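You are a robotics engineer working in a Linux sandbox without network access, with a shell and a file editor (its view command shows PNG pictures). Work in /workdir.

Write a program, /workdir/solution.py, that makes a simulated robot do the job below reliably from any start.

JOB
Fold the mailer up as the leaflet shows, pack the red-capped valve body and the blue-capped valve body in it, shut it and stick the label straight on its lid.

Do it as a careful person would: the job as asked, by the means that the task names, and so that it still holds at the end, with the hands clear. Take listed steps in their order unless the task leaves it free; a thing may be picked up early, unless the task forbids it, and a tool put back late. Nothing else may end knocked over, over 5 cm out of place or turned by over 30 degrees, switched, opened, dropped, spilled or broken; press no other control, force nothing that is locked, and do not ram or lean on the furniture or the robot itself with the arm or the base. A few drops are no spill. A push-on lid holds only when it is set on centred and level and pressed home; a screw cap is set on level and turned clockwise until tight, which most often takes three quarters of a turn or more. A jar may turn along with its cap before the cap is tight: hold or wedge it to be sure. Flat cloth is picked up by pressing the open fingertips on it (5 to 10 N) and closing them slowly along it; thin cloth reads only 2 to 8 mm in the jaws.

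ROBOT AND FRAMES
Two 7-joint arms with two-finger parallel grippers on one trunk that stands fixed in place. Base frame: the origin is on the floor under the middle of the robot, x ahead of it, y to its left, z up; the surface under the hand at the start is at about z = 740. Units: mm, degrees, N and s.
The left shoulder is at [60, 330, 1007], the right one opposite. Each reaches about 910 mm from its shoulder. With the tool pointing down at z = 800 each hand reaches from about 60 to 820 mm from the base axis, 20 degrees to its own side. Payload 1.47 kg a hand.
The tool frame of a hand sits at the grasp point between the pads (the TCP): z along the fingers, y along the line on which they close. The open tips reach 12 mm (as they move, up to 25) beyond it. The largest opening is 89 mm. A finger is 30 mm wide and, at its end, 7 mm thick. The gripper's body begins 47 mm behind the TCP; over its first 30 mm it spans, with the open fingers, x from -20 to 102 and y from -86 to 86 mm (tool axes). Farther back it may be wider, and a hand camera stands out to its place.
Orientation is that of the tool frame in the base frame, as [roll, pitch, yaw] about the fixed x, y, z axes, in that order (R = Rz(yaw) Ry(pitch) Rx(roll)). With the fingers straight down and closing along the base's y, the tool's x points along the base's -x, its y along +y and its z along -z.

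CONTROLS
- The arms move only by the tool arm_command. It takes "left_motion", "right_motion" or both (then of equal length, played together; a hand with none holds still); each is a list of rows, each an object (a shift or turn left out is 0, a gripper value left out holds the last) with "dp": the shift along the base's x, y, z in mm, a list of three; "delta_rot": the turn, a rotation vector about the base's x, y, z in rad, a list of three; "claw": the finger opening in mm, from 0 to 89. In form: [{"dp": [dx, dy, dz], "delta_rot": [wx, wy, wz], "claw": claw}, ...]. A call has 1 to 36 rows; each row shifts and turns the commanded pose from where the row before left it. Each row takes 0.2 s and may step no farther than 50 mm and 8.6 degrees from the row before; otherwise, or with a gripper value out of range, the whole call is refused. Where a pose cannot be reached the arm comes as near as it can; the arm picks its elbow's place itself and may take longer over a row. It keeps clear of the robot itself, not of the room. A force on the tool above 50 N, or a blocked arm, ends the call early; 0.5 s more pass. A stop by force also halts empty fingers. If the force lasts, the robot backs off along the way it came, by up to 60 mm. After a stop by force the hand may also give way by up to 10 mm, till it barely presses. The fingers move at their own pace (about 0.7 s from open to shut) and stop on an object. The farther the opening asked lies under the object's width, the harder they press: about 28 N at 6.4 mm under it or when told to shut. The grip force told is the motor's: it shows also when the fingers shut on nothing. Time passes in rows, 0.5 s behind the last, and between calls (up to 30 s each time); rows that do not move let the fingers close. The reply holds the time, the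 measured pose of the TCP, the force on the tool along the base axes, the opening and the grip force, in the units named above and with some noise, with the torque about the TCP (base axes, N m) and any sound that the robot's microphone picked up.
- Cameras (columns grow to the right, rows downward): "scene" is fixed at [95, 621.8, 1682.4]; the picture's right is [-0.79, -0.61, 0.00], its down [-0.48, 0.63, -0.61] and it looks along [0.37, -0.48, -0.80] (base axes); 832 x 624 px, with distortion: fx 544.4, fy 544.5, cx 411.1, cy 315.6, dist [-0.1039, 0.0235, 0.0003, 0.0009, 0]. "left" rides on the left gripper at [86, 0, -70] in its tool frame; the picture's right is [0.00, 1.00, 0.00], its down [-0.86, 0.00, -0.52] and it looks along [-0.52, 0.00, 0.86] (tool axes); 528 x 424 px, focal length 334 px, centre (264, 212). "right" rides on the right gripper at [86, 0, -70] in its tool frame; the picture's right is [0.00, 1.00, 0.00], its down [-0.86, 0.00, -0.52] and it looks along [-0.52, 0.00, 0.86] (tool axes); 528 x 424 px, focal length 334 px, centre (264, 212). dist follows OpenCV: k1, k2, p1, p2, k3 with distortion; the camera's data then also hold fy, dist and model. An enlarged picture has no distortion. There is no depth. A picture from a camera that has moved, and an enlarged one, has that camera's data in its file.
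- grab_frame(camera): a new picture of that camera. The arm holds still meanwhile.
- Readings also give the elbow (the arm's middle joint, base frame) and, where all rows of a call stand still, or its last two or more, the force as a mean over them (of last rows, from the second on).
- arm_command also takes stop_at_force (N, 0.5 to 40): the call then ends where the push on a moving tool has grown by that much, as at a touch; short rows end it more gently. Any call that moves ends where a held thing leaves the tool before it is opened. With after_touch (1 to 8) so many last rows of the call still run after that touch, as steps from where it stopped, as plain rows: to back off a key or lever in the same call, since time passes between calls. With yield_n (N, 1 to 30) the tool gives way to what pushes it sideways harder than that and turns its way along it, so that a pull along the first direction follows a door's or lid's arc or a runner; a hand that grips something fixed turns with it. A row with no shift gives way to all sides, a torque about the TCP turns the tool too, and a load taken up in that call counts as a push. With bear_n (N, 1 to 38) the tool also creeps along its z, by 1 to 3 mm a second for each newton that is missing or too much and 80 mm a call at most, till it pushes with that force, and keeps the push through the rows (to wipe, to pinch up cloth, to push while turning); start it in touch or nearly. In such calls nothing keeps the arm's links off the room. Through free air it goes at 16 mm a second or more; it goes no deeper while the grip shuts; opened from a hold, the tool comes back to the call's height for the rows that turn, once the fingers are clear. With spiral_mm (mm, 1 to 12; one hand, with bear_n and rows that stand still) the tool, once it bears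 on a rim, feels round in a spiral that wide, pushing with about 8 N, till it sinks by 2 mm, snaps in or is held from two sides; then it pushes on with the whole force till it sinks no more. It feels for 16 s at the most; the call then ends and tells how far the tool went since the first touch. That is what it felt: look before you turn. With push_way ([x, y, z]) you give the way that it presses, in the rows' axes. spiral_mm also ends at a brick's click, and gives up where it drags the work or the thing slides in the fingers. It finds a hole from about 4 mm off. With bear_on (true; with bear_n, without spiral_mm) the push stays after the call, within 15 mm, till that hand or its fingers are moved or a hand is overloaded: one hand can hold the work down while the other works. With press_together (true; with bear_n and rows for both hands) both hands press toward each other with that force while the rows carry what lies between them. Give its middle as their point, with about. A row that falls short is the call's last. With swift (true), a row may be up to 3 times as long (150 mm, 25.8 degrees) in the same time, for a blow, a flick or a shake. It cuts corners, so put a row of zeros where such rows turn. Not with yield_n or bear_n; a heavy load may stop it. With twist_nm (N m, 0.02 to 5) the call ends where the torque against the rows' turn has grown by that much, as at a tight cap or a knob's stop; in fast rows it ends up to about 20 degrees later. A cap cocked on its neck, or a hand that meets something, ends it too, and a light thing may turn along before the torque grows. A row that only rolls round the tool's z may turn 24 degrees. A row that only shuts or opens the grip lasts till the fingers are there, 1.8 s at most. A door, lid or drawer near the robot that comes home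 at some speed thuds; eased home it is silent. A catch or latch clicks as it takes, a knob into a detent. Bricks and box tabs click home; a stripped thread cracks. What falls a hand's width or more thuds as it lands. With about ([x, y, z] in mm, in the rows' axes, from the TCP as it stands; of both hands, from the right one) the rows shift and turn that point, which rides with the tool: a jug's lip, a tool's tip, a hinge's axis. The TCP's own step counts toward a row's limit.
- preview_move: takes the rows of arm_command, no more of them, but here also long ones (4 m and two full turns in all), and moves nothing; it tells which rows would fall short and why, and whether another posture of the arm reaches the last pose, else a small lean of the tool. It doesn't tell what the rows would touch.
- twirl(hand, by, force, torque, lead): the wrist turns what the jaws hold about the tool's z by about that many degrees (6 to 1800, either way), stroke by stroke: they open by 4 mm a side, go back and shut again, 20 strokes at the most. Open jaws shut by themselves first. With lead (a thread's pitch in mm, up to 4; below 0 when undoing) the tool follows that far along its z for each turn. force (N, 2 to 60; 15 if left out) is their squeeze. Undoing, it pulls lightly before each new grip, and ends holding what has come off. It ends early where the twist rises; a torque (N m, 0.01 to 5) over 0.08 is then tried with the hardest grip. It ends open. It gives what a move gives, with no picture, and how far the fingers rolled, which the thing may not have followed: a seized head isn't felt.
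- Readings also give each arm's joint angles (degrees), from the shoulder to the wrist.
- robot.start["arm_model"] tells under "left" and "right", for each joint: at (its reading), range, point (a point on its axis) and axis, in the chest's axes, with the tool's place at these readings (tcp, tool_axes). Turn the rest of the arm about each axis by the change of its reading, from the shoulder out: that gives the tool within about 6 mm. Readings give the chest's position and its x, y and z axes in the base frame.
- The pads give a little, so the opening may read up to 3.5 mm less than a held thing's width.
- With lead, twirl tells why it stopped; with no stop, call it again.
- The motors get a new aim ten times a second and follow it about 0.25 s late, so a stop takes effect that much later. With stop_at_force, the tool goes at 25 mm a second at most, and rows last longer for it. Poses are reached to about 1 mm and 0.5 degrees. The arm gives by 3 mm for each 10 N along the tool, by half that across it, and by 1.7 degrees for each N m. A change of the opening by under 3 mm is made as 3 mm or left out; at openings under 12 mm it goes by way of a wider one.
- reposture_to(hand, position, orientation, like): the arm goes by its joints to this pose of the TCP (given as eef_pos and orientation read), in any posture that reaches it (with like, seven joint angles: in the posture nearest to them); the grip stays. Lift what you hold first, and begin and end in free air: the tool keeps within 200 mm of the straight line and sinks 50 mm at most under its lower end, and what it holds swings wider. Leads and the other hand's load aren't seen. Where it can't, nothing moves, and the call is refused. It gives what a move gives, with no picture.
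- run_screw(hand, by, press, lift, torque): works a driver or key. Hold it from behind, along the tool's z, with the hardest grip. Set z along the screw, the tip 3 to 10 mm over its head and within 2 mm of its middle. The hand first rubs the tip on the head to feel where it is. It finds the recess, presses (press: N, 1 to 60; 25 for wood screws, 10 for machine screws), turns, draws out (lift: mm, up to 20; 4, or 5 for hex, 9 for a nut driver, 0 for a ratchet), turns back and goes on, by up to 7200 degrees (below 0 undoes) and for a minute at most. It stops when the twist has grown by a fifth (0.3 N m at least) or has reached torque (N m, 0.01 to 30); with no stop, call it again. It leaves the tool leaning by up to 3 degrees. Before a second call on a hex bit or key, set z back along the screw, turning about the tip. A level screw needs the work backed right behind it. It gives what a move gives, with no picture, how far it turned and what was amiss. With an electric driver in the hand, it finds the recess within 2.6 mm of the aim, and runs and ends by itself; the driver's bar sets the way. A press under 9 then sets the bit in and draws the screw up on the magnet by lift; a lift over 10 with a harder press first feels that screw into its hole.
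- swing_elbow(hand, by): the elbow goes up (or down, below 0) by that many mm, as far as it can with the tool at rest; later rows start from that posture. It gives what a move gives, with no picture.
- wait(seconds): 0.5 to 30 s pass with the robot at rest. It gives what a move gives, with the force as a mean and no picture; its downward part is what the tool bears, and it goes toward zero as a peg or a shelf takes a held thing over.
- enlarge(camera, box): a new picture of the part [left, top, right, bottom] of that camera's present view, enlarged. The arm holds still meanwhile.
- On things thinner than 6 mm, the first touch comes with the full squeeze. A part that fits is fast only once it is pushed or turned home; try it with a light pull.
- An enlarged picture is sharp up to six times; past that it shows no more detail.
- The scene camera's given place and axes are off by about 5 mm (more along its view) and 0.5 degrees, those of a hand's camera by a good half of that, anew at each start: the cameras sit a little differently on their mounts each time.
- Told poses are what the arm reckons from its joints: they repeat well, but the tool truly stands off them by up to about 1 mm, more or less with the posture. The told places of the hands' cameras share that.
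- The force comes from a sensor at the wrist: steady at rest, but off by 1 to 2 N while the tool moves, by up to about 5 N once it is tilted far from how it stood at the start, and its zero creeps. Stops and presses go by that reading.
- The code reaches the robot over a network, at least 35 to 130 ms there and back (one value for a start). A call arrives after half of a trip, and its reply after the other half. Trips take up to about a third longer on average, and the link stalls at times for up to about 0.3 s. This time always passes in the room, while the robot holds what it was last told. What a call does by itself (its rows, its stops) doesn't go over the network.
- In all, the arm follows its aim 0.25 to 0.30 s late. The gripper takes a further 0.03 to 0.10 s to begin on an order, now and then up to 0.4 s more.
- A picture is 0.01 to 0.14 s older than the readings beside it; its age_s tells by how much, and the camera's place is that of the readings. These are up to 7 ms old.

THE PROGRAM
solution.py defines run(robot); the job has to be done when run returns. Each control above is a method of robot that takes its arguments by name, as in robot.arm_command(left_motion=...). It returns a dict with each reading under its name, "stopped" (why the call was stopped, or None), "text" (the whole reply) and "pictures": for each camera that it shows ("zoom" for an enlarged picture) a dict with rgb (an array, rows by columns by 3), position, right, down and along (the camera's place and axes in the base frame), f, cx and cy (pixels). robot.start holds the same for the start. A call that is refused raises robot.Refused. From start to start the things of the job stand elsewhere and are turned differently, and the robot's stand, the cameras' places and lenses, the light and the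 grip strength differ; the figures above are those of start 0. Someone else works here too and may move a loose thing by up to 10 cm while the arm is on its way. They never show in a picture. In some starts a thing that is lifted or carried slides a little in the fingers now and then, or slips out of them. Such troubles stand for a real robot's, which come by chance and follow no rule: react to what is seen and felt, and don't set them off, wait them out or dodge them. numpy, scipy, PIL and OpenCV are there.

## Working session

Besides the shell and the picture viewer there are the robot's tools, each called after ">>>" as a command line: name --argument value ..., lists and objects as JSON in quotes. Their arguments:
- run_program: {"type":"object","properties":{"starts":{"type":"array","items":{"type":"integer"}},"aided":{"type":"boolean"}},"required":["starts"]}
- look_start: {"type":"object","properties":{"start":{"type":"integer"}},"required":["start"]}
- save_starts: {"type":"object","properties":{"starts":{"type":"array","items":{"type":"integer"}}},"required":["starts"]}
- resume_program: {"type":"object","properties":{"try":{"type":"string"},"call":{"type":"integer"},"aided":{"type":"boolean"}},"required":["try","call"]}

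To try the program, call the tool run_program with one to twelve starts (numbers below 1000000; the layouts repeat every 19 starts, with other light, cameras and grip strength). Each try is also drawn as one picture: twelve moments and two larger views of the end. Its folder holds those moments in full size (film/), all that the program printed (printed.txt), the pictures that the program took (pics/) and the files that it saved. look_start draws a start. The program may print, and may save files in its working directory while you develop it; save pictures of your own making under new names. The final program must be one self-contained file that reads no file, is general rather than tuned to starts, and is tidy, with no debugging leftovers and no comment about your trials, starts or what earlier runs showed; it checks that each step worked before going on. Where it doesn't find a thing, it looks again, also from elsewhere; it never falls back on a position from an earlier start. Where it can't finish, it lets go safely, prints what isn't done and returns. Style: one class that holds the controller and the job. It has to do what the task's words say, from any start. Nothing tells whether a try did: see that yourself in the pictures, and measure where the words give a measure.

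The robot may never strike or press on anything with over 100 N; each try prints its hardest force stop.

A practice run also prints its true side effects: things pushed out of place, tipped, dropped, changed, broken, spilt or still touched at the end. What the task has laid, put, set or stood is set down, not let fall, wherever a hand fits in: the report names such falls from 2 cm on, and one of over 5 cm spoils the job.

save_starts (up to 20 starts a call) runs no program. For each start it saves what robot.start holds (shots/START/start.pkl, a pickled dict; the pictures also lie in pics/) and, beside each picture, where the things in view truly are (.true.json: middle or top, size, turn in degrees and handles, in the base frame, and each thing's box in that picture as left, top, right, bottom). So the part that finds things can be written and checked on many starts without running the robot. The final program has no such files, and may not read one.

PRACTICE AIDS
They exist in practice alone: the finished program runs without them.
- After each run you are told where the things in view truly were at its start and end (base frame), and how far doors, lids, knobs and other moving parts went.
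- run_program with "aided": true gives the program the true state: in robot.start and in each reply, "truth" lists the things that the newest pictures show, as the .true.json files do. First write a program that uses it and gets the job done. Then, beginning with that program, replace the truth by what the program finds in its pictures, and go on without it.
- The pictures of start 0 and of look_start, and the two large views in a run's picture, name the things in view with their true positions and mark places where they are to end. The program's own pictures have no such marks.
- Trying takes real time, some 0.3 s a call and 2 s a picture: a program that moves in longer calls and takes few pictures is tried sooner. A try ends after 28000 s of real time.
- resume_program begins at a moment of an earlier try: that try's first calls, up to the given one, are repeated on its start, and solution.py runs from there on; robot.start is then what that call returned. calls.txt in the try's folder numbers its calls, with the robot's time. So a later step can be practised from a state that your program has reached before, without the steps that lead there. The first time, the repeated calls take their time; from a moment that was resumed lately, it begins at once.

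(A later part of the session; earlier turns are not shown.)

>>> run_program --starts '[1042,1043,1044,1045,1046,1047,1048,1049,1050,1051]'

```text
start 1042: the program ran to its end; ended at 723 s after 402 calls; force stops 1, the hardest at 50 N; side effects: none; picture: runs/111_start1042/film.png
truly, at the start (base frame, mm): mailer middle [519.0, 95.0, 741.0], turned 173.0 degrees; red-capped valve body middle [316.0, 402.0, 767.0], turned -33.0 degrees; mailer inside top [519.0, 91.0, 743.0], turned 173.0 degrees; blue-capped valve body middle [519.0, 336.0, 767.0], turned -143.0 degrees; label middle [340.0, -405.0, 815.0], turned -113.0 degrees; mailer tuck flap middle [490.0, -149.0, 741.0], turned to -0.0 degrees (shut 90.0, open 0.0); mailer lid middle [500.0, -71.0, 741.0], turned to -0.0 degrees (shut 90.0, open 0.0); mailer right lid wing middle [377.0, -54.0, 741.0], turned to 0.0 degrees (shut 90.0, open 0.0); mailer back wall middle [509.0, 11.0, 741.0], turned to -0.0 degrees (shut 90.0, open 0.0); mailer right back ear middle [385.0, 28.0, 741.0], turned to 0.0 degrees (shut 90.0, open 0.0); mailer left lid wing middle [623.0, -84.0, 741.0], turned to 0.0 degrees (shut 90.0, open 0.0); mailer left back ear middle [634.0, -2.0, 741.0], turned to 0.0 degrees (shut 90.0, open 0.0); mailer right front ear middle [405.0, 191.0, 741.0], turned to -0.0 degrees (shut 90.0, open 0.0); mailer right outer wall middle [374.0, 112.0, 741.0], turned to -0.0 degrees (shut 90.0, open 0.0); mailer right wall top middle [334.0, 117.0, 741.0], turned to 0.0 degrees (shut 90.0, open 0.0); label feeder middle [384.0, -423.0, 777.0], turned -113.0 degrees
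truly, at the end (base frame, mm): label middle [459.0, 74.0, 817.0], turned -88.0 degrees; mailer left wall top middle [457.0, 200.0, 817.0], turned to 82.6 degrees (shut 90.0, open 0.0); mailer left lid wing middle [460.0, 192.0, 788.0], turned to 89.2 degrees (shut 90.0, open 0.0); mailer left outer wall middle [457.0, 203.0, 779.0], turned to 89.7 degrees (shut 90.0, open 0.0); mailer left inner wall middle [457.0, 196.0, 781.0], turned to 96.8 degrees (shut 90.0, open 0.0); label feeder middle [384.0, -423.0, 777.0], turned -113.0 degrees; mailer lid middle [459.0, 95.0, 815.0], turned to 91.5 degrees (shut 90.0, open 0.0); mailer tuck flap middle [415.0, 94.0, 778.0], turned to 88.2 degrees (shut 90.0, open 0.0); mailer front wall middle [412.0, 94.0, 779.0], turned to 89.4 degrees (shut 90.0, open 0.0); mailer back wall middle [505.0, 96.0, 779.0], turned to 91.0 degrees (shut 90.0, open 0.0); mailer right wall top middle [462.0, -10.0, 817.0], turned to 82.3 degrees (shut 90.0, open 0.0); leaflet middle [771.0, 394.0, 873.0], turned -88.0 degrees; mailer right outer wall middle [462.0, -14.0, 779.0], turned to 89.7 degrees (shut 90.0, open 0.0); mailer right inner wall middle [462.0, -6.0, 781.0], turned to 97.1 degrees (shut 90.0, open 0.0)
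truly, parts that move: mailer tuck flap turns from 90 (shut) to 0 (open) degrees: -0 at the start, -0 to 122.3 on the way, 88.2 at the end; mailer lid turns from 90 (shut) to 0 (open) degrees: -0 at the start, -1.9 to 91.5 on the way, 91.5 at the end; mailer right lid wing turns from 90 (shut) to 0 (open) degrees: 0 at the start, 0 to 153.4 on the way, 89.2 at the end; mailer back wall turns from 90 (shut) to 0 (open) degrees: -0 at the start, -0 to 127.2 on the way, 91 at the end; mailer right back ear turns from 90 (shut) to 0 (open) degrees: 0 at the start, 0 to 132.6 on the way, 89.4 at the end; mailer left lid wing turns from 90 (shut) to 0 (open) degrees: 0 at the start, 0 to 153.7 on the way, 89.2 at the end; mailer left back ear turns from 90 (shut) to 0 (open) degrees: 0 at the start, 0 to 134.5 on the way, 89.4 at the end; mailer right front ear turns from 90 (shut) to 0 (open) degrees: -0 at the start, -0 to 148 on the way, 89.4 at the end
Trouble in raising the front wall: a hand meets something.
The mailer is folded, packed, shut and labelled.

start 1043: the program ran to its end; ended at 709 s after 389 calls; force stops 0; side effects: none; picture: runs/111_start1043/film.png
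truly, at the start (base frame, mm): mailer middle [456.0, -32.0, 741.0], turned -99.0 degrees; red-capped valve body middle [529.0, 365.0, 767.0], turned -135.0 degrees; mailer inside top [460.0, -33.0, 743.0], turned -99.0 degrees; blue-capped valve body middle [361.0, 231.0, 767.0], turned -44.0 degrees; label middle [357.0, -398.0, 815.0], turned -69.0 degrees; mailer left inner wall middle [490.0, 192.0, 741.0], turned to 0.0 degrees (shut 90.0, open 0.0); mailer left wall top middle [484.0, 153.0, 741.0], turned to 0.0 degrees (shut 90.0, open 0.0); mailer left front ear middle [393.0, 104.0, 741.0], turned to -0.0 degrees (shut 90.0, open 0.0); mailer left outer wall middle [478.0, 112.0, 741.0], turned to -0.0 degrees (shut 90.0, open 0.0); mailer right front ear middle [356.0, -144.0, 741.0], turned to -0.0 degrees (shut 90.0, open 0.0); mailer front wall middle [373.0, -20.0, 741.0], turned to -0.0 degrees (shut 90.0, open 0.0); mailer right outer wall middle [434.0, -177.0, 741.0], turned to -0.0 degrees (shut 90.0, open 0.0); mailer right wall top middle [428.0, -217.0, 741.0], turned to 0.0 degrees (shut 90.0, open 0.0); mailer left back ear middle [556.0, 79.0, 741.0], turned to 0.0 degrees (shut 90.0, open 0.0); mailer right back ear middle [519.0, -168.0, 741.0], turned to 0.0 degrees (shut 90.0, open 0.0); mailer right inner wall middle [422.0, -256.0, 741.0], turned to 0.0 degrees (shut 90.0, open 0.0)
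truly, at the end (base frame, mm): label middle [459.0, 48.0, 817.0], turned -88.0 degrees; mailer left wall top middle [456.0, 176.0, 817.0], turned to 82.5 degrees (shut 90.0, open 0.0); label feeder middle [401.0, -381.0, 777.0], turned -69.0 degrees; mailer left lid wing middle [460.0, 168.0, 788.0], turned to 89.2 degrees (shut 90.0, open 0.0); mailer left outer wall middle [456.0, 179.0, 779.0], turned to 89.7 degrees (shut 90.0, open 0.0); mailer left inner wall middle [456.0, 172.0, 781.0], turned to 96.9 degrees (shut 90.0, open 0.0); mailer lid middle [459.0, 70.0, 815.0], turned to 91.5 degrees (shut 90.0, open 0.0); mailer right wall top middle [461.0, -35.0, 817.0], turned to 82.6 degrees (shut 90.0, open 0.0); mailer tuck flap middle [415.0, 69.0, 778.0], turned to 88.2 degrees (shut 90.0, open 0.0); mailer front wall middle [412.0, 69.0, 779.0], turned to 89.3 degrees (shut 90.0, open 0.0); mailer back wall middle [505.0, 72.0, 779.0], turned to 91.0 degrees (shut 90.0, open 0.0); mailer right outer wall middle [461.0, -38.0, 779.0], turned to 89.7 degrees (shut 90.0, open 0.0); mailer right inner wall middle [461.0, -31.0, 781.0], turned to 96.8 degrees (shut 90.0, open 0.0); leaflet middle [774.0, 287.0, 873.0], turned -77.0 degrees
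truly, parts that move: mailer left inner wall turns from 90 (shut) to 0 (open) degrees: 0 at the start, 0 to 108.5 on the way, 96.9 at the end; mailer left wall top turns from 90 (shut) to 0 (open) degrees: 0 at the start, 0 to 100.6 on the way, 82.5 at the end; mailer left front ear turns from 90 (shut) to 0 (open) degrees: -0 at the start, -0 to 149 on the way, 89.4 at the end; mailer left outer wall turns from 90 (shut) to 0 (open) degrees: -0 at the start, -0.1 to 90.3 on the way, 89.7 at the end; mailer right front ear turns from 90 (shut) to 0 (open) degrees: -0 at the start, -0 to 148.2 on the way, 89.4 at the end; mailer front wall turns from 90 (shut) to 0 (open) degrees: -0 at the start, -0 to 102.3 on the way, 89.3 at the end; mailer right outer wall turns from 90 (shut) to 0 (open) degrees: -0 at the start, -0.3 to 90.3 on the way, 89.7 at the end; mailer right wall top turns from 90 (shut) to 0 (open) degrees: 0 at the start, 0 to 99.5 on the way, 82.6 at the end
The mailer is folded, packed, shut and labelled.

start 1044: the program ran to its end; ended at 650 s after 363 calls; force stops 0; side effects: none; picture: runs/111_start1044/film.png
truly, at the start (base frame, mm): mailer middle [368.0, -30.0, 741.0], turned -88.0 degrees; red-capped valve body middle [390.0, 453.0, 767.0], turned -5.0 degrees; mailer inside top [372.0, -30.0, 743.0], turned -88.0 degrees; blue-capped valve body middle [645.0, 329.0, 767.0], turned -21.0 degrees; label middle [651.0, -379.0, 815.0], turned -72.0 degrees; mailer right lid wing middle [536.0, -150.0, 741.0], turned to 0.0 degrees (shut 90.0, open 0.0); mailer right back ear middle [453.0, -154.0, 741.0], turned to 0.0 degrees (shut 90.0, open 0.0); mailer lid middle [534.0, -26.0, 741.0], turned to -0.0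 degrees (shut 90.0, open 0.0); mailer tuck flap middle [613.0, -24.0, 741.0], turned to -0.0 degrees (shut 90.0, open 0.0); mailer back wall middle [452.0, -28.0, 741.0], turned to -0.0 degrees (shut 90.0, open 0.0); mailer right outer wall middle [372.0, -176.0, 741.0], turned to -0.0 degrees (shut 90.0, open 0.0); mailer right wall top middle [373.0, -217.0, 741.0], turned to 0.0 degrees (shut 90.0, open 0.0); label feeder middle [697.0, -364.0, 777.0], turned -72.0 degrees; mailer right inner wall middle [374.0, -257.0, 741.0], turned to 0.0 degrees (shut 90.0, open 0.0); mailer left inner wall middle [362.0, 196.0, 741.0], turned to 0.0 degrees (shut 90.0, open 0.0); mailer left wall top middle [363.0, 156.0, 741.0], turned to 0.0 degrees (shut 90.0, open 0.0)
truly, at the end (base frame, mm): label middle [456.0, -49.0, 816.0], turned -90.0 degrees; mailer right wall top middle [460.0, -131.0, 817.0], turned to 82.5 degrees (shut 90.0, open 0.0); mailer left wall top middle [457.0, 80.0, 817.0], turned to 83.3 degrees (shut 90.0, open 0.0); mailer right lid wing middle [463.0, -123.0, 788.0], turned to 89.4 degrees (shut 90.0, open 0.0); mailer right outer wall middle [460.0, -134.0, 779.0], turned to 89.7 degrees (shut 90.0, open 0.0); mailer right inner wall middle [460.0, -127.0, 781.0], turned to 96.9 degrees (shut 90.0, open 0.0); mailer left outer wall middle [457.0, 83.0, 779.0], turned to 89.7 degrees (shut 90.0, open 0.0); mailer left lid wing middle [460.0, 72.0, 788.0], turned to 89.2 degrees (shut 90.0, open 0.0); mailer left inner wall middle [457.0, 76.0, 781.0], turned to 96.1 degrees (shut 90.0, open 0.0); mailer lid middle [459.0, -25.0, 815.0], turned to 91.5 degrees (shut 90.0, open 0.0); mailer front wall middle [412.0, -26.0, 779.0], turned to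 89.3 degrees (shut 90.0, open 0.0); mailer tuck flap middle [415.0, -26.0, 778.0], turned to 88.2 degrees (shut 90.0, open 0.0); mailer back wall middle [505.0, -25.0, 779.0], turned to 91.0 degrees (shut 90.0, open 0.0); label feeder middle [697.0, -364.0, 777.0], turned -72.0 degrees
truly, parts that move: mailer right lid wing turns from 90 (shut) to 0 (open) degrees: 0 at the start, 0 to 154.5 on the way, 89.4 at the end; mailer right back ear turns from 90 (shut) to 0 (open) degrees: 0 at the start, 0 to 131.8 on the way, 89.4 at the end; mailer lid turns from 90 (shut) to 0 (open) degrees: -0 at the start, -0 to 91.5 on the way, 91.5 at the end; mailer tuck flap turns from 90 (shut) to 0 (open) degrees: -0 at the start, -0.1 to 121.9 on the way, 88.2 at the end; mailer back wall turns from 90 (shut) to 0 (open) degrees: -0 at the start, -0 to 125.9 on the way, 91 at the end; mailer right outer wall turns from 90 (shut) to 0 (open) degrees: -0 at the start, -0.1 to 90.3 on the way, 89.7 at the end; mailer right wall top turns from 90 (shut) to 0 (open) degrees: 0 at the start, 0 to 99.6 on the way, 82.5 at the end; mailer right inner wall turns from 90 (shut) to 0 (open) degrees: 0 at the start, 0 to 110.1 on the way, 96.9 at the end
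The mailer is folded, packed, shut and labelled.

start 1045: the program ran to its end; ended at 667 s after 377 calls; force stops 0; side effects: none; picture: runs/111_start1045/film.png
truly, at the start (base frame, mm): mailer middle [433.0, -17.0, 741.0], turned -91.0 degrees; red-capped valve body middle [501.0, 235.0, 767.0], turned 120.0 degrees; mailer inside top [437.0, -18.0, 743.0], turned -91.0 degrees; blue-capped valve body middle [385.0, 436.0, 767.0], turned 178.0 degrees; label middle [450.0, -371.0, 815.0], turned -93.0 degrees; mailer left inner wall middle [438.0, 209.0, 741.0], turned to -0.0 degrees (shut 90.0, open 0.0); mailer left wall top middle [437.0, 169.0, 741.0], turned to -0.0 degrees (shut 90.0, open 0.0); mailer right outer wall middle [429.0, -163.0, 741.0], turned to -0.0 degrees (shut 90.0, open 0.0); mailer right wall top middle [428.0, -204.0, 741.0], turned to 0.0 degrees (shut 90.0, open 0.0); mailer left outer wall middle [436.0, 129.0, 741.0], turned to -0.0 degrees (shut 90.0, open 0.0); mailer right inner wall middle [427.0, -244.0, 741.0], turned to 0.0 degrees (shut 90.0, open 0.0); mailer right back ear middle [512.0, -145.0, 741.0], turned to 0.0 degrees (shut 90.0, open 0.0); mailer right front ear middle [347.0, -141.0, 741.0], turned to -0.0 degrees (shut 90.0, open 0.0); mailer left back ear middle [518.0, 106.0, 741.0], turned to 0.0 degrees (shut 90.0, open 0.0); mailer left front ear middle [353.0, 110.0, 741.0], turned to -0.0 degrees (shut 90.0, open 0.0); mailer right lid wing middle [594.0, -145.0, 741.0], turned to 0.0 degrees (shut 90.0, open 0.0)
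truly, at the end (base frame, mm): label middle [462.0, 23.0, 816.0], turned -88.0 degrees; mailer left wall top middle [456.0, 151.0, 817.0], turned to 83.1 degrees (shut 90.0, open 0.0); label feeder middle [498.0, -374.0, 777.0], turned -93.0 degrees; mailer left lid wing middle [460.0, 144.0, 788.0], turned to 89.2 degrees (shut 90.0, open 0.0); mailer left outer wall middle [456.0, 155.0, 779.0], turned to 89.7 degrees (shut 90.0, open 0.0); mailer left inner wall middle [457.0, 147.0, 781.0], turned to 96.3 degrees (shut 90.0, open 0.0); mailer right wall top middle [462.0, -59.0, 817.0], turned to 82.7 degrees (shut 90.0, open 0.0); mailer lid middle [459.0, 46.0, 815.0], turned to 91.5 degrees (shut 90.0, open 0.0); mailer right outer wall middle [462.0, -62.0, 779.0], turned to 89.7 degrees (shut 90.0, open 0.0); mailer right lid wing middle [465.0, -51.0, 788.0], turned to 89.2 degrees (shut 90.0, open 0.0); mailer right inner wall middle [462.0, -55.0, 781.0], turned to 96.7 degrees (shut 90.0, open 0.0); mailer tuck flap middle [415.0, 45.0, 778.0], turned to 88.2 degrees (shut 90.0, open 0.0); mailer front wall middle [412.0, 45.0, 779.0], turned to 89.3 degrees (shut 90.0, open 0.0); mailer back wall middle [505.0, 47.0, 779.0], turned to 91.0 degrees (shut 90.0, open 0.0); leaflet middle [762.0, 386.0, 873.0], turned -94.0 degrees
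truly, parts that move: mailer left inner wall turns from 90 (shut) to 0 (open) degrees: -0 at the start, -0 to 109.5 on the way, 96.3 at the end; mailer left wall top turns from 90 (shut) to 0 (open) degrees: -0 at the start, -0 to 100.5 on the way, 83.1 at the end; mailer right outer wall turns from 90 (shut) to 0 (open) degrees: -0 at the start, -0.3 to 90.3 on the way, 89.7 at the end; mailer right wall top turns from 90 (shut) to 0 (open) degrees: 0 at the start, 0 to 99.4 on the way, 82.7 at the end; mailer left outer wall turns from 90 (shut) to 0 (open) degrees: -0 at the start, -0.1 to 90.3 on the way, 89.7 at the end; mailer right inner wall turns from 90 (shut) to 0 (open) degrees: 0 at the start, 0 to 109.7 on the way, 96.7 at the end; mailer right back ear turns from 90 (shut) to 0 (open) degrees: 0 at the start, 0 to 130.8 on the way, 89.4 at the end; mailer right front ear turns from 90 (shut) to 0 (open) degrees: -0 at the start, -0 to 149.9 on the way, 89.4 at the end
The mailer is folded, packed, shut and labelled.

start 1046: the program ran to its end; ended at 698 s after 380 calls; force stops 0; side effects: none; picture: runs/111_start1046/film.png
truly, at the start (base frame, mm): mailer middle [512.0, -7.0, 741.0], turned -84.0 degrees; red-capped valve body middle [693.0, 255.0, 767.0], turned 63.0 degrees; mailer inside top [516.0, -7.0, 743.0], turned -84.0 degrees; blue-capped valve body middle [667.0, 352.0, 767.0], turned 175.0 degrees; label middle [636.0, -392.0, 815.0], turned -66.0 degrees; mailer right front ear middle [442.0, -140.0, 741.0], turned to -0.0 degrees (shut 90.0, open 0.0); mailer front wall middle [428.0, -15.0, 741.0], turned to -0.0 degrees (shut 90.0, open 0.0); mailer right outer wall middle [526.0, -152.0, 741.0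], turned to -0.0 degrees (shut 90.0, open 0.0); mailer right wall top middle [530.0, -193.0, 741.0], turned to 0.0 degrees (shut 90.0, open 0.0); mailer right inner wall middle [534.0, -233.0, 741.0], turned to 0.0 degrees (shut 90.0, open 0.0); mailer left front ear middle [417.0, 109.0, 741.0], turned to -0.0 degrees (shut 90.0, open 0.0); mailer right back ear middle [606.0, -124.0, 741.0], turned to 0.0 degrees (shut 90.0, open 0.0); mailer back wall middle [595.0, 1.0, 741.0], turned to -0.0 degrees (shut 90.0, open 0.0); mailer left outer wall middle [497.0, 138.0, 741.0], turned to -0.0 degrees (shut 90.0, open 0.0)
truly, at the end (base frame, mm): mailer middle [497.0, 95.0, 741.0], turned -89.0 degrees; label middle [497.0, 72.0, 816.0], turned -89.0 degrees; mailer left wall top middle [495.0, 200.0, 817.0], turned to 87.4 degrees (shut 90.0, open 0.0); mailer left lid wing middle [499.0, 192.0, 788.0], turned to 90.9 degrees (shut 90.0, open 0.0); mailer left outer wall middle [495.0, 203.0, 779.0], turned to 89.6 degrees (shut 90.0, open 0.0); mailer left inner wall middle [496.0, 196.0, 780.0], turned to 92.1 degrees (shut 90.0, open 0.0); mailer lid middle [498.0, 95.0, 815.0], turned to 91.5 degrees (shut 90.0, open 0.0); mailer front wall middle [450.0, 94.0, 779.0], turned to 89.3 degrees (shut 90.0, open 0.0); mailer tuck flap middle [453.0, 94.0, 778.0], turned to 88.2 degrees (shut 90.0, open 0.0); mailer back wall middle [543.0, 96.0, 779.0], turned to 91.0 degrees (shut 90.0, open 0.0); mailer right wall top middle [499.0, -10.0, 817.0], turned to 87.3 degrees (shut 90.0, open 0.0); label feeder middle [679.0, -372.0, 777.0], turned -66.0 degrees; mailer right outer wall middle [499.0, -14.0, 779.0], turned to 89.6 degrees (shut 90.0, open 0.0);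 mailer right inner wall middle [499.0, -6.0, 780.0], turned to 92.1 degrees (shut 90.0, open 0.0)
truly, parts that move: mailer right front ear turns from 90 (shut) to 0 (open) degrees: -0 at the start, -0 to 148.6 on the way, 89.4 at the end; mailer front wall turns from 90 (shut) to 0 (open) degrees: -0 at the start, -0.1 to 103.3 on the way, 89.3 at the end; mailer right outer wall turns from 90 (shut) to 0 (open) degrees: -0 at the start, -0.4 to 90.3 on the way, 89.6 at the end; mailer right wall top turns from 90 (shut) to 0 (open) degrees: 0 at the start, 0 to 99.5 on the way, 87.3 at the end; mailer right inner wall turns from 90 (shut) to 0 (open) degrees: 0 at the start, 0 to 109.5 on the way, 92.1 at the end; mailer left front ear turns from 90 (shut) to 0 (open) degrees: -0 at the start, -0 to 148.5 on the way, 89.4 at the end; mailer right back ear turns from 90 (shut) to 0 (open) degrees: 0 at the start, 0 to 133.3 on the way, 89.4 at the end; mailer back wall turns from 90 (shut) to 0 (open) degrees: -0 at the start, -0.8 to 126.9 on the way, 91 at the end
The mailer is folded, packed, shut and labelled.

start 1047: the program ran to its end; ended at 703 s after 388 calls; force stops 0; side effects: none; picture: runs/111_start1047/film.png
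truly, at the start (base frame, mm): mailer middle [375.0, -112.0, 741.0], turned -126.0 degrees; red-capped valve body middle [325.0, 251.0, 767.0], turned -172.0 degrees; mailer inside top [379.0, -114.0, 743.0], turned -126.0 degrees; blue-capped valve body middle [426.0, 250.0, 767.0], turned -104.0 degrees; label middle [440.0, -473.0, 815.0], turned -66.0 degrees; mailer right back ear middle [369.0, -261.0, 741.0], turned to 0.0 degrees (shut 90.0, open 0.0); mailer right lid wing middle [436.0, -309.0, 741.0], turned to 0.0 degrees (shut 90.0, open 0.0); mailer left inner wall middle [508.0, 72.0, 741.0], turned to 0.0 degrees (shut 90.0, open 0.0); mailer back wall middle [444.0, -161.0, 741.0], turned to -0.0 degrees (shut 90.0, open 0.0); mailer lid middle [510.0, -209.0, 741.0], turned to -0.0 degrees (shut 90.0, open 0.0); mailer left wall top middle [485.0, 40.0, 741.0], turned to 0.0 degrees (shut 90.0, open 0.0); mailer left front ear middle [382.0, 38.0, 741.0], turned to -0.0 degrees (shut 90.0, open 0.0); mailer left outer wall middle [461.0, 7.0, 741.0], turned to -0.0 degrees (shut 90.0, open 0.0); mailer right outer wall middle [290.0, -230.0, 741.0], turned to -0.0 degrees (shut 90.0, open 0.0); label feeder middle [484.0, -454.0, 777.0], turned -66.0 degrees; mailer right wall top middle [266.0, -263.0, 741.0], turned to 0.0 degrees (shut 90.0, open 0.0)
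truly, at the end (base frame, mm): label middle [458.0, -34.0, 817.0], turned -87.0 degrees; mailer right wall top middle [460.0, -119.0, 817.0], turned to 82.7 degrees (shut 90.0, open 0.0); mailer left wall top middle [455.0, 91.0, 817.0], turned to 83.2 degrees (shut 90.0, open 0.0); leaflet middle [689.0, 307.0, 873.0], turned -84.0 degrees; label feeder middle [484.0, -454.0, 777.0], turned -66.0 degrees; mailer right lid wing middle [463.0, -111.0, 788.0], turned to 89.3 degrees (shut 90.0, open 0.0); mailer right outer wall middle [460.0, -122.0, 779.0], turned to 89.7 degrees (shut 90.0, open 0.0); mailer right inner wall middle [460.0, -115.0, 781.0], turned to 96.8 degrees (shut 90.0, open 0.0); mailer left outer wall middle [455.0, 95.0, 779.0], turned to 89.7 degrees (shut 90.0, open 0.0); mailer left lid wing middle [458.0, 84.0, 788.0], turned to 89.2 degrees (shut 90.0, open 0.0); mailer left inner wall middle [455.0, 88.0, 781.0], turned to 96.2 degrees (shut 90.0, open 0.0); mailer lid middle [458.0, -14.0, 815.0], turned to 91.5 degrees (shut 90.0, open 0.0); mailer front wall middle [411.0, -15.0, 779.0], turned to 89.3 degrees (shut 90.0, open 0.0); mailer tuck flap middle [414.0, -15.0, 778.0], turned to 88.2 degrees (shut 90.0, open 0.0); mailer back wall middle [503.0, -13.0, 779.0], turned to 91.0 degrees (shut 90.0, open 0.0)
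truly, parts that move: mailer right back ear turns from 90 (shut) to 0 (open) degrees: 0 at the start, 0 to 131.1 on the way, 89.4 at the end; mailer right lid wing turns from 90 (shut) to 0 (open) degrees: 0 at the start, 0 to 154.3 on the way, 89.3 at the end; mailer left inner wall turns from 90 (shut) to 0 (open) degrees: 0 at the start, 0 to 109.4 on the way, 96.2 at the end; mailer back wall turns from 90 (shut) to 0 (open) degrees: -0 at the start, -0 to 125.6 on the way, 91 at the end; mailer lid turns from 90 (shut) to 0 (open) degrees: -0 at the start, -1.1 to 91.5 on the way, 91.5 at the end; mailer left wall top turns from 90 (shut) to 0 (open) degrees: 0 at the start, 0 to 100.6 on the way, 83.2 at the end; mailer left front ear turns from 90 (shut) to 0 (open) degrees: -0 at the start, -0 to 149.7 on the way, 89.4 at the end; mailer left outer wall turns from 90 (shut) to 0 (open) degrees: -0 at the start, -0.1 to 90.3 on the way, 89.7 at the end
The mailer is folded, packed, shut and labelled.

start 1048: the program ran to its end; ended at 679 s after 380 calls; force stops 0; side effects: none; picture: runs/111_start1048/film.png
truly, at the start (base frame, mm): mailer middle [357.0, 75.0, 741.0], turned -110.0 degrees; red-capped valve body middle [298.0, 304.0, 767.0], turned -41.0 degrees; mailer inside top [361.0, 73.0, 743.0], turned -110.0 degrees; blue-capped valve body middle [402.0, 527.0, 767.0], turned -66.0 degrees; label middle [441.0, -243.0, 815.0], turned -108.0 degrees; mailer lid middle [514.0, 18.0, 741.0], turned to -0.0 degrees (shut 90.0, open 0.0); mailer back wall middle [437.0, 46.0, 741.0], turned to -0.0 degrees (shut 90.0, open 0.0); mailer tuck flap middle [588.0, -10.0, 741.0], turned to -0.0 degrees (shut 90.0, open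 0.0); leaflet middle [695.0, 448.0, 873.0], turned -94.0 degrees; mailer right lid wing middle [469.0, -98.0, 741.0], turned to 0.0 degrees (shut 90.0, open 0.0); mailer left inner wall middle [435.0, 288.0, 741.0], turned to 0.0 degrees (shut 90.0, open 0.0); mailer right back ear middle [392.0, -71.0, 741.0], turned to 0.0 degrees (shut 90.0, open 0.0); mailer left lid wing middle [555.0, 135.0, 741.0], turned to 0.0 degrees (shut 90.0, open 0.0); mailer left wall top middle [422.0, 250.0, 741.0], turned to 0.0 degrees (shut 90.0, open 0.0); mailer left back ear middle [478.0, 164.0, 741.0], turned to 0.0 degrees (shut 90.0, open 0.0); mailer left outer wall middle [408.0, 212.0, 741.0], turned to -0.0 degrees (shut 90.0, open 0.0)
truly, at the end (base frame, mm): mailer middle [462.0, 118.0, 741.0], turned -88.0 degrees; label middle [465.0, 90.0, 816.0], turned -88.0 degrees; mailer left wall top middle [459.0, 223.0, 817.0], turned to 83.3 degrees (shut 90.0, open 0.0); mailer left lid wing middle [462.0, 215.0, 788.0], turned to 90.5 degrees (shut 90.0, open 0.0); mailer left outer wall middle [459.0, 227.0, 779.0], turned to 89.7 degrees (shut 90.0, open 0.0); mailer left inner wall middle [459.0, 220.0, 781.0], turned to 96.1 degrees (shut 90.0, open 0.0); label feeder middle [487.0, -257.0, 777.0], turned -108.0 degrees; mailer lid middle [463.0, 118.0, 815.0], turned to 91.5 degrees (shut 90.0, open 0.0); mailer tuck flap middle [419.0, 117.0, 778.0], turned to 88.2 degrees (shut 90.0, open 0.0); mailer front wall middle [416.0, 117.0, 779.0], turned to 89.3 degrees (shut 90.0, open 0.0); mailer back wall middle [508.0, 120.0, 779.0], turned to 91.0 degrees (shut 90.0, open 0.0); leaflet middle [695.0, 448.0, 873.0], turned -94.0 degrees; mailer right wall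 top middle [466.0, 13.0, 817.0], turned to 86.7 degrees (shut 90.0, open 0.0); mailer right inner wall middle [466.0, 17.0, 780.0], turned to 92.7 degrees (shut 90.0, open 0.0); mailer right outer wall middle [466.0, 10.0, 779.0], turned to 89.6 degrees (shut 90.0, open 0.0)
truly, parts that move: mailer lid turns from 90 (shut) to 0 (open) degrees: -0 at the start, -2.4 to 91.5 on the way, 91.5 at the end; mailer back wall turns from 90 (shut) to 0 (open) degrees: -0 at the start, -0 to 126.7 on the way, 91 at the end; mailer tuck flap turns from 90 (shut) to 0 (open) degrees: -0 at the start, -0 to 119.4 on the way, 88.2 at the end; mailer right lid wing turns from 90 (shut) to 0 (open) degrees: 0 at the start, 0 to 158.2 on the way, 89.8 at the end; mailer left inner wall turns from 90 (shut) to 0 (open) degrees: 0 at the start, 0 to 110.3 on the way, 96.1 at the end; mailer right back ear turns from 90 (shut) to 0 (open) degrees: 0 at the start, 0 to 131.5 on the way, 89.4 at the end; mailer left lid wing turns from 90 (shut) to 0 (open) degrees: 0 at the start, 0 to 157.7 on the way, 90.5 at the end; mailer left wall top turns from 90 (shut) to 0 (open) degrees: 0 at the start, 0 to 99.7 on the way, 83.3 at the end
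The mailer is folded, packed, shut and labelled.

start 1049: the program ran to its end; ended at 684 s after 375 calls; force stops 0; side effects: none; picture: runs/111_start1049/film.png
truly, at the start (base frame, mm): mailer middle [360.0, -16.0, 741.0], turned -103.0 degrees; red-capped valve body middle [320.0, 342.0, 767.0], turned 66.0 degrees; mailer inside top [364.0, -17.0, 743.0], turned -103.0 degrees; blue-capped valve body middle [525.0, 424.0, 767.0], turned 106.0 degrees; label middle [468.0, -425.0, 815.0], turned -55.0 degrees; mailer right lid wing middle [494.0, -173.0, 741.0], turned to 0.0 degrees (shut 90.0, open 0.0); mailer tuck flap middle [600.0, -70.0, 741.0], turned to -0.0 degrees (shut 90.0, open 0.0); mailer lid middle [523.0, -53.0, 741.0], turned to -0.0 degrees (shut 90.0, open 0.0); mailer left inner wall middle [409.0, 205.0, 741.0], turned to 0.0 degrees (shut 90.0, open 0.0); mailer left wall top middle [401.0, 166.0, 741.0], turned to 0.0 degrees (shut 90.0, open 0.0); mailer left outer wall middle [392.0, 126.0, 741.0], turned to -0.0 degrees (shut 90.0, open 0.0); mailer right back ear middle [413.0, -157.0, 741.0], turned to 0.0 degrees (shut 90.0, open 0.0); label feeder middle [508.0, -398.0, 777.0], turned -55.0 degrees; mailer left back ear middle [468.0, 88.0, 741.0], turned to 0.0 degrees (shut 90.0, open 0.0); mailer left front ear middle [307.0, 124.0, 741.0], turned to -0.0 degrees (shut 90.0, open 0.0); mailer back wall middle [442.0, -35.0, 741.0], turned to -0.0 degrees (shut 90.0, open 0.0)
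truly, at the end (base frame, mm): label middle [456.0, 23.0, 817.0], turned -89.0 degrees; mailer left wall top middle [456.0, 150.0, 817.0], turned to 83.1 degrees (shut 90.0, open 0.0); mailer left lid wing middle [459.0, 142.0, 788.0], turned to 89.2 degrees (shut 90.0, open 0.0); mailer left outer wall middle [456.0, 153.0, 779.0], turned to 89.7 degrees (shut 90.0, open 0.0); label feeder middle [508.0, -398.0, 777.0], turned -55.0 degrees; mailer left inner wall middle [456.0, 146.0, 781.0], turned to 96.4 degrees (shut 90.0, open 0.0); mailer right wall top middle [460.0, -60.0, 817.0], turned to 82.7 degrees (shut 90.0, open 0.0); mailer lid middle [458.0, 45.0, 815.0], turned to 91.5 degrees (shut 90.0, open 0.0); mailer right outer wall middle [460.0, -63.0, 779.0], turned to 89.7 degrees (shut 90.0, open 0.0); mailer right inner wall middle [460.0, -56.0, 781.0], turned to 96.7 degrees (shut 90.0, open 0.0); mailer tuck flap middle [414.0, 44.0, 778.0], turned to 88.2 degrees (shut 90.0, open 0.0); mailer front wall middle [411.0, 44.0, 779.0], turned to 89.3 degrees (shut 90.0, open 0.0); mailer back wall middle [504.0, 46.0, 779.0], turned to 91.0 degrees (shut 90.0, open 0.0); leaflet middle [806.0, 297.0, 873.0], turned -83.0 degrees
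truly, parts that move: mailer right lid wing turns from 90 (shut) to 0 (open) degrees: 0 at the start, 0 to 155 on the way, 89.9 at the end; mailer tuck flap turns from 90 (shut) to 0 (open) degrees: -0 at the start, -0.1 to 122.1 on the way, 88.2 at the end; mailer lid turns from 90 (shut) to 0 (open) degrees: -0 at the start, -1 to 91.5 on the way, 91.5 at the end; mailer left inner wall turns from 90 (shut) to 0 (open) degrees: 0 at the start, 0 to 109.6 on the way, 96.4 at the end; mailer left wall top turns from 90 (shut) to 0 (open) degrees: 0 at the start, 0 to 99.5 on the way, 83.1 at the end; mailer left outer wall turns from 90 (shut) to 0 (open) degrees: -0 at the start, -0.1 to 90.3 on the way, 89.7 at the end; mailer right back ear turns from 90 (shut) to 0 (open) degrees: 0 at the start, 0 to 134.6 on the way, 89.4 at the end; mailer left back ear turns from 90 (shut) to 0 (open) degrees: 0 at the start, 0 to 133.2 on the way, 89.4 at the end
The mailer is folded, packed, shut and labelled.

start 1050: the program ran to its end; ended at 716 s after 403 calls; force stops 0; side effects: none; picture: runs/111_start1050/film.png
truly, at the start (base frame, mm): mailer middle [356.0, 68.0, 741.0], turned -89.0 degrees; red-capped valve body middle [571.0, 237.0, 767.0], turned -21.0 degrees; mailer inside top [360.0, 68.0, 743.0], turned -89.0 degrees; blue-capped valve body middle [387.0, 412.0, 767.0], turned 19.0 degrees; label middle [602.0, -321.0, 815.0], turned -58.0 degrees; mailer right back ear middle [440.0, -56.0, 741.0], turned to 0.0 degrees (shut 90.0, open 0.0); mailer right lid wing middle [523.0, -53.0, 741.0], turned to 0.0 degrees (shut 90.0, open 0.0); mailer right outer wall middle [358.0, -78.0, 741.0], turned to -0.0 degrees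 (shut 90.0, open 0.0); mailer right wall top middle [359.0, -119.0, 741.0], turned to 0.0 degrees (shut 90.0, open 0.0); mailer back wall middle [440.0, 69.0, 741.0], turned to -0.0 degrees (shut 90.0, open 0.0); mailer lid middle [522.0, 71.0, 741.0], turned to -0.0 degrees (shut 90.0, open 0.0); mailer right inner wall middle [360.0, -159.0, 741.0], turned to 0.0 degrees (shut 90.0, open 0.0); mailer right front ear middle [276.0, -59.0, 741.0], turned to -0.0 degrees (shut 90.0, open 0.0); mailer tuck flap middle [601.0, 72.0, 741.0], turned to -0.0 degrees (shut 90.0, open 0.0); mailer left inner wall middle [352.0, 295.0, 741.0], turned to 0.0 degrees (shut 90.0, open 0.0); mailer left wall top middle [353.0, 255.0, 741.0], turned to 0.0 degrees (shut 90.0, open 0.0)
truly, at the end (base frame, mm): label middle [462.0, 96.0, 816.0], turned -88.0 degrees; mailer left wall top middle [456.0, 223.0, 817.0], turned to 83.6 degrees (shut 90.0, open 0.0); mailer left lid wing middle [459.0, 215.0, 788.0], turned to 89.4 degrees (shut 90.0, open 0.0); mailer left outer wall middle [456.0, 226.0, 779.0], turned to 89.7 degrees (shut 90.0, open 0.0); mailer left inner wall middle [456.0, 219.0, 781.0], turned to 95.8 degrees (shut 90.0, open 0.0); mailer lid middle [459.0, 117.0, 815.0], turned to 91.5 degrees (shut 90.0, open 0.0); mailer tuck flap middle [415.0, 116.0, 778.0], turned to 88.2 degrees (shut 90.0, open 0.0); mailer front wall middle [412.0, 116.0, 779.0], turned to 89.3 degrees (shut 90.0, open 0.0); mailer back wall middle [505.0, 119.0, 779.0], turned to 91.0 degrees (shut 90.0, open 0.0); label feeder middle [643.0, -296.0, 777.0], turned -58.0 degrees; mailer right wall top middle [462.0, 12.0, 817.0], turned to 82.9 degrees (shut 90.0, open 0.0); mailer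 right lid wing middle [465.0, 20.0, 788.0], turned to 89.2 degrees (shut 90.0, open 0.0); mailer right inner wall middle [462.0, 16.0, 781.0], turned to 96.6 degrees (shut 90.0, open 0.0); leaflet middle [780.0, 311.0, 873.0], turned -96.0 degrees; mailer right outer wall middle [462.0, 9.0, 779.0], turned to 89.7 degrees (shut 90.0, open 0.0)
truly, parts that move: mailer right back ear turns from 90 (shut) to 0 (open) degrees: 0 at the start, 0 to 132.4 on the way, 89.4 at the end; mailer right lid wing turns from 90 (shut) to 0 (open) degrees: 0 at the start, 0 to 153.7 on the way, 89.2 at the end; mailer right outer wall turns from 90 (shut) to 0 (open) degrees: -0 at the start, -0 to 90.3 on the way, 89.7 at the end; mailer right wall top turns from 90 (shut) to 0 (open) degrees: 0 at the start, 0 to 99.5 on the way, 82.9 at the end; mailer back wall turns from 90 (shut) to 0 (open) degrees: -0 at the start, -0 to 126 on the way, 91 at the end; mailer lid turns from 90 (shut) to 0 (open) degrees: -0 at the start, -1 to 91.5 on the way, 91.5 at the end; mailer right inner wall turns from 90 (shut) to 0 (open) degrees: 0 at the start, 0 to 109.7 on the way, 96.6 at the end; mailer right front ear turns from 90 (shut) to 0 (open) degrees: -0 at the start, -0 to 150.2 on the way, 89.4 at the end
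The mailer is folded, packed, shut and labelled.

start 1051: the program ran to its end; ended at 684 s after 378 calls; force stops 0; side effects: none; picture: runs/111_start1051/film.png
truly, at the start (base frame, mm): mailer middle [494.0, -72.0, 741.0], turned -98.0 degrees; red-capped valve body middle [647.0, 319.0, 767.0], turned -168.0 degrees; mailer inside top [498.0, -73.0, 743.0], turned -98.0 degrees; blue-capped valve body middle [430.0, 261.0, 767.0], turned -84.0 degrees; label middle [610.0, -397.0, 815.0], turned -52.0 degrees; mailer right front ear middle [396.0, -185.0, 741.0], turned to -0.0 degrees (shut 90.0, open 0.0); mailer right outer wall middle [475.0, -217.0, 741.0], turned to -0.0 degrees (shut 90.0, open 0.0); mailer front wall middle [411.0, -61.0, 741.0], turned to -0.0 degrees (shut 90.0, open 0.0); mailer right wall top middle [469.0, -257.0, 741.0], turned to 0.0 degrees (shut 90.0, open 0.0); mailer right back ear middle [559.0, -208.0, 741.0], turned to 0.0 degrees (shut 90.0, open 0.0); mailer right inner wall middle [464.0, -297.0, 741.0], turned to 0.0 degrees (shut 90.0, open 0.0); mailer back wall middle [578.0, -84.0, 741.0], turned to -0.0 degrees (shut 90.0, open 0.0); mailer left inner wall middle [525.0, 152.0, 741.0], turned to 0.0 degrees (shut 90.0, open 0.0); mailer left wall top middle [519.0, 113.0, 741.0], turned to 0.0 degrees (shut 90.0, open 0.0); mailer left front ear middle [429.0, 63.0, 741.0], turned to -0.0 degrees (shut 90.0, open 0.0); mailer left outer wall middle [514.0, 72.0, 741.0], turned to -0.0 degrees (shut 90.0, open 0.0)
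truly, at the end (base frame, mm): mailer middle [462.0, 82.0, 741.0], turned -89.0 degrees; label middle [463.0, 60.0, 817.0], turned -89.0 degrees; mailer left wall top middle [460.0, 187.0, 817.0], turned to 84.1 degrees (shut 90.0, open 0.0); mailer left lid wing middle [464.0, 179.0, 788.0], turned to 90.6 degrees (shut 90.0, open 0.0); mailer left outer wall middle [460.0, 191.0, 779.0], turned to 89.7 degrees (shut 90.0, open 0.0); mailer left inner wall middle [460.0, 184.0, 781.0], turned to 95.3 degrees (shut 90.0, open 0.0); mailer lid middle [463.0, 82.0, 815.0], turned to 91.5 degrees (shut 90.0, open 0.0); mailer tuck flap middle [418.0, 81.0, 778.0], turned to 88.2 degrees (shut 90.0, open 0.0); mailer front wall middle [415.0, 81.0, 779.0], turned to 89.3 degrees (shut 90.0, open 0.0); mailer back wall middle [508.0, 83.0, 779.0], turned to 91.0 degrees (shut 90.0, open 0.0); mailer right wall top middle [465.0, -23.0, 817.0], turned to 86.7 degrees (shut 90.0, open 0.0); label feeder middle [647.0, -367.0, 777.0], turned -52.0 degrees; mailer right outer wall middle [465.0, -26.0, 779.0], turned to 89.6 degrees (shut 90.0, open 0.0); mailer right lid wing middle [468.0, -14.0, 788.0], turned to 91.5 degrees (shut 90.0, open 0.0); mailer right inner wall middle [464.0, -19.0, 780.0], turned to 92.8 degrees (shut 90.0, open 0.0)
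truly, parts that move: mailer right front ear turns from 90 (shut) to 0 (open) degrees: -0 at the start, -0 to 147.4 on the way, 89.4 at the end; mailer right outer wall turns from 90 (shut) to 0 (open) degrees: -0 at the start, -0.1 to 90.3 on the way, 89.6 at the end; mailer front wall turns from 90 (shut) to 0 (open) degrees: -0 at the start, -0 to 103.2 on the way, 89.3 at the end; mailer right wall top turns from 90 (shut) to 0 (open) degrees: 0 at the start, 0 to 99.5 on the way, 86.7 at the end; mailer right back ear turns from 90 (shut) to 0 (open) degrees: 0 at the start, 0 to 135.1 on the way, 89.4 at the end; mailer right inner wall turns from 90 (shut) to 0 (open) degrees: 0 at the start, 0 to 110.2 on the way, 92.8 at the end; mailer back wall turns from 90 (shut) to 0 (open) degrees: -0 at the start, -0 to 127 on the way, 91 at the end; mailer left inner wall turns from 90 (shut) to 0 (open) degrees: 0 at the start, -0.1 to 109.3 on the way, 95.3 at the end
The mailer is folded, packed, shut and labelled.
```

```bash
cd /workdir && head -90 runs/111_start1042/calls.txt | cut -c1-230 | grep -n "" | sed -n 20,80p
```

```text
20:20 32.0 s arm_command
21:21 32.1 s grab_frame
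22:22 33.4 s arm_command
23:23 38.2 s reposture_to
24:24 39.1 s arm_command
25:25 39.1 s grab_frame
26:26 40.6 s arm_command
27:27 43.0 s reposture_to
28:28 44.7 s arm_command
29:29 44.7 s grab_frame
30:30 48.6 s reposture_to
31:31 50.0 s arm_command
32:32 50.8 s arm_command
33:33 50.8 s grab_frame
34:34 52.2 s arm_command
35:35 52.2 s grab_frame
36:36 53.8 s arm_command
37:37 55.0 s arm_command
38:38 57.2 s arm_command
39:39 59.1 s arm_command
40:40 61.3 s arm_command
41:41 61.4 s grab_frame
42:42 63.5 s arm_command
43:43 65.4 s reposture_to
44:44 66.8 s arm_command
45:45 67.6 s arm_command
46:46 67.6 s grab_frame
47:47 69.0 s arm_command
48:48 69.0 s grab_frame
49:49 70.6 s arm_command
50:50 71.8 s arm_command
51:51 73.4 s arm_command
52:52 75.3 s arm_command
53:53 77.7 s arm_command
54:54 77.8 s grab_frame
55:55 80.4 s arm_command
56:56 87.8 s reposture_to
57:57 89.1 s arm_command
58:58 93.5 s reposture_to
59:59 95.0 s arm_command
60:60 96.5 s arm_command
61:61 98.1 s wait
62:62 98.2 s grab_frame
63:63 98.2 s grab_frame
64:64 99.6 s arm_command
65:65 101.6 s arm_command
66:66 102.4 s arm_command
67:67 104.6 s arm_command
68:68 106.2 s arm_command
69:69 107.6 s arm_command
70:70 109.6 s arm_command
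71:71 111.0 s arm_command
72:72 113.1 s arm_command
73:73 114.5 s arm_command
74:74 117.1 s wait
75:75 119.0 s arm_command
76:76 120.7 s arm_command
77:77 123.7 s arm_command
78:78 128.2 s wait
79:79 130.1 s arm_command
80:80 131.9 s arm_command
```

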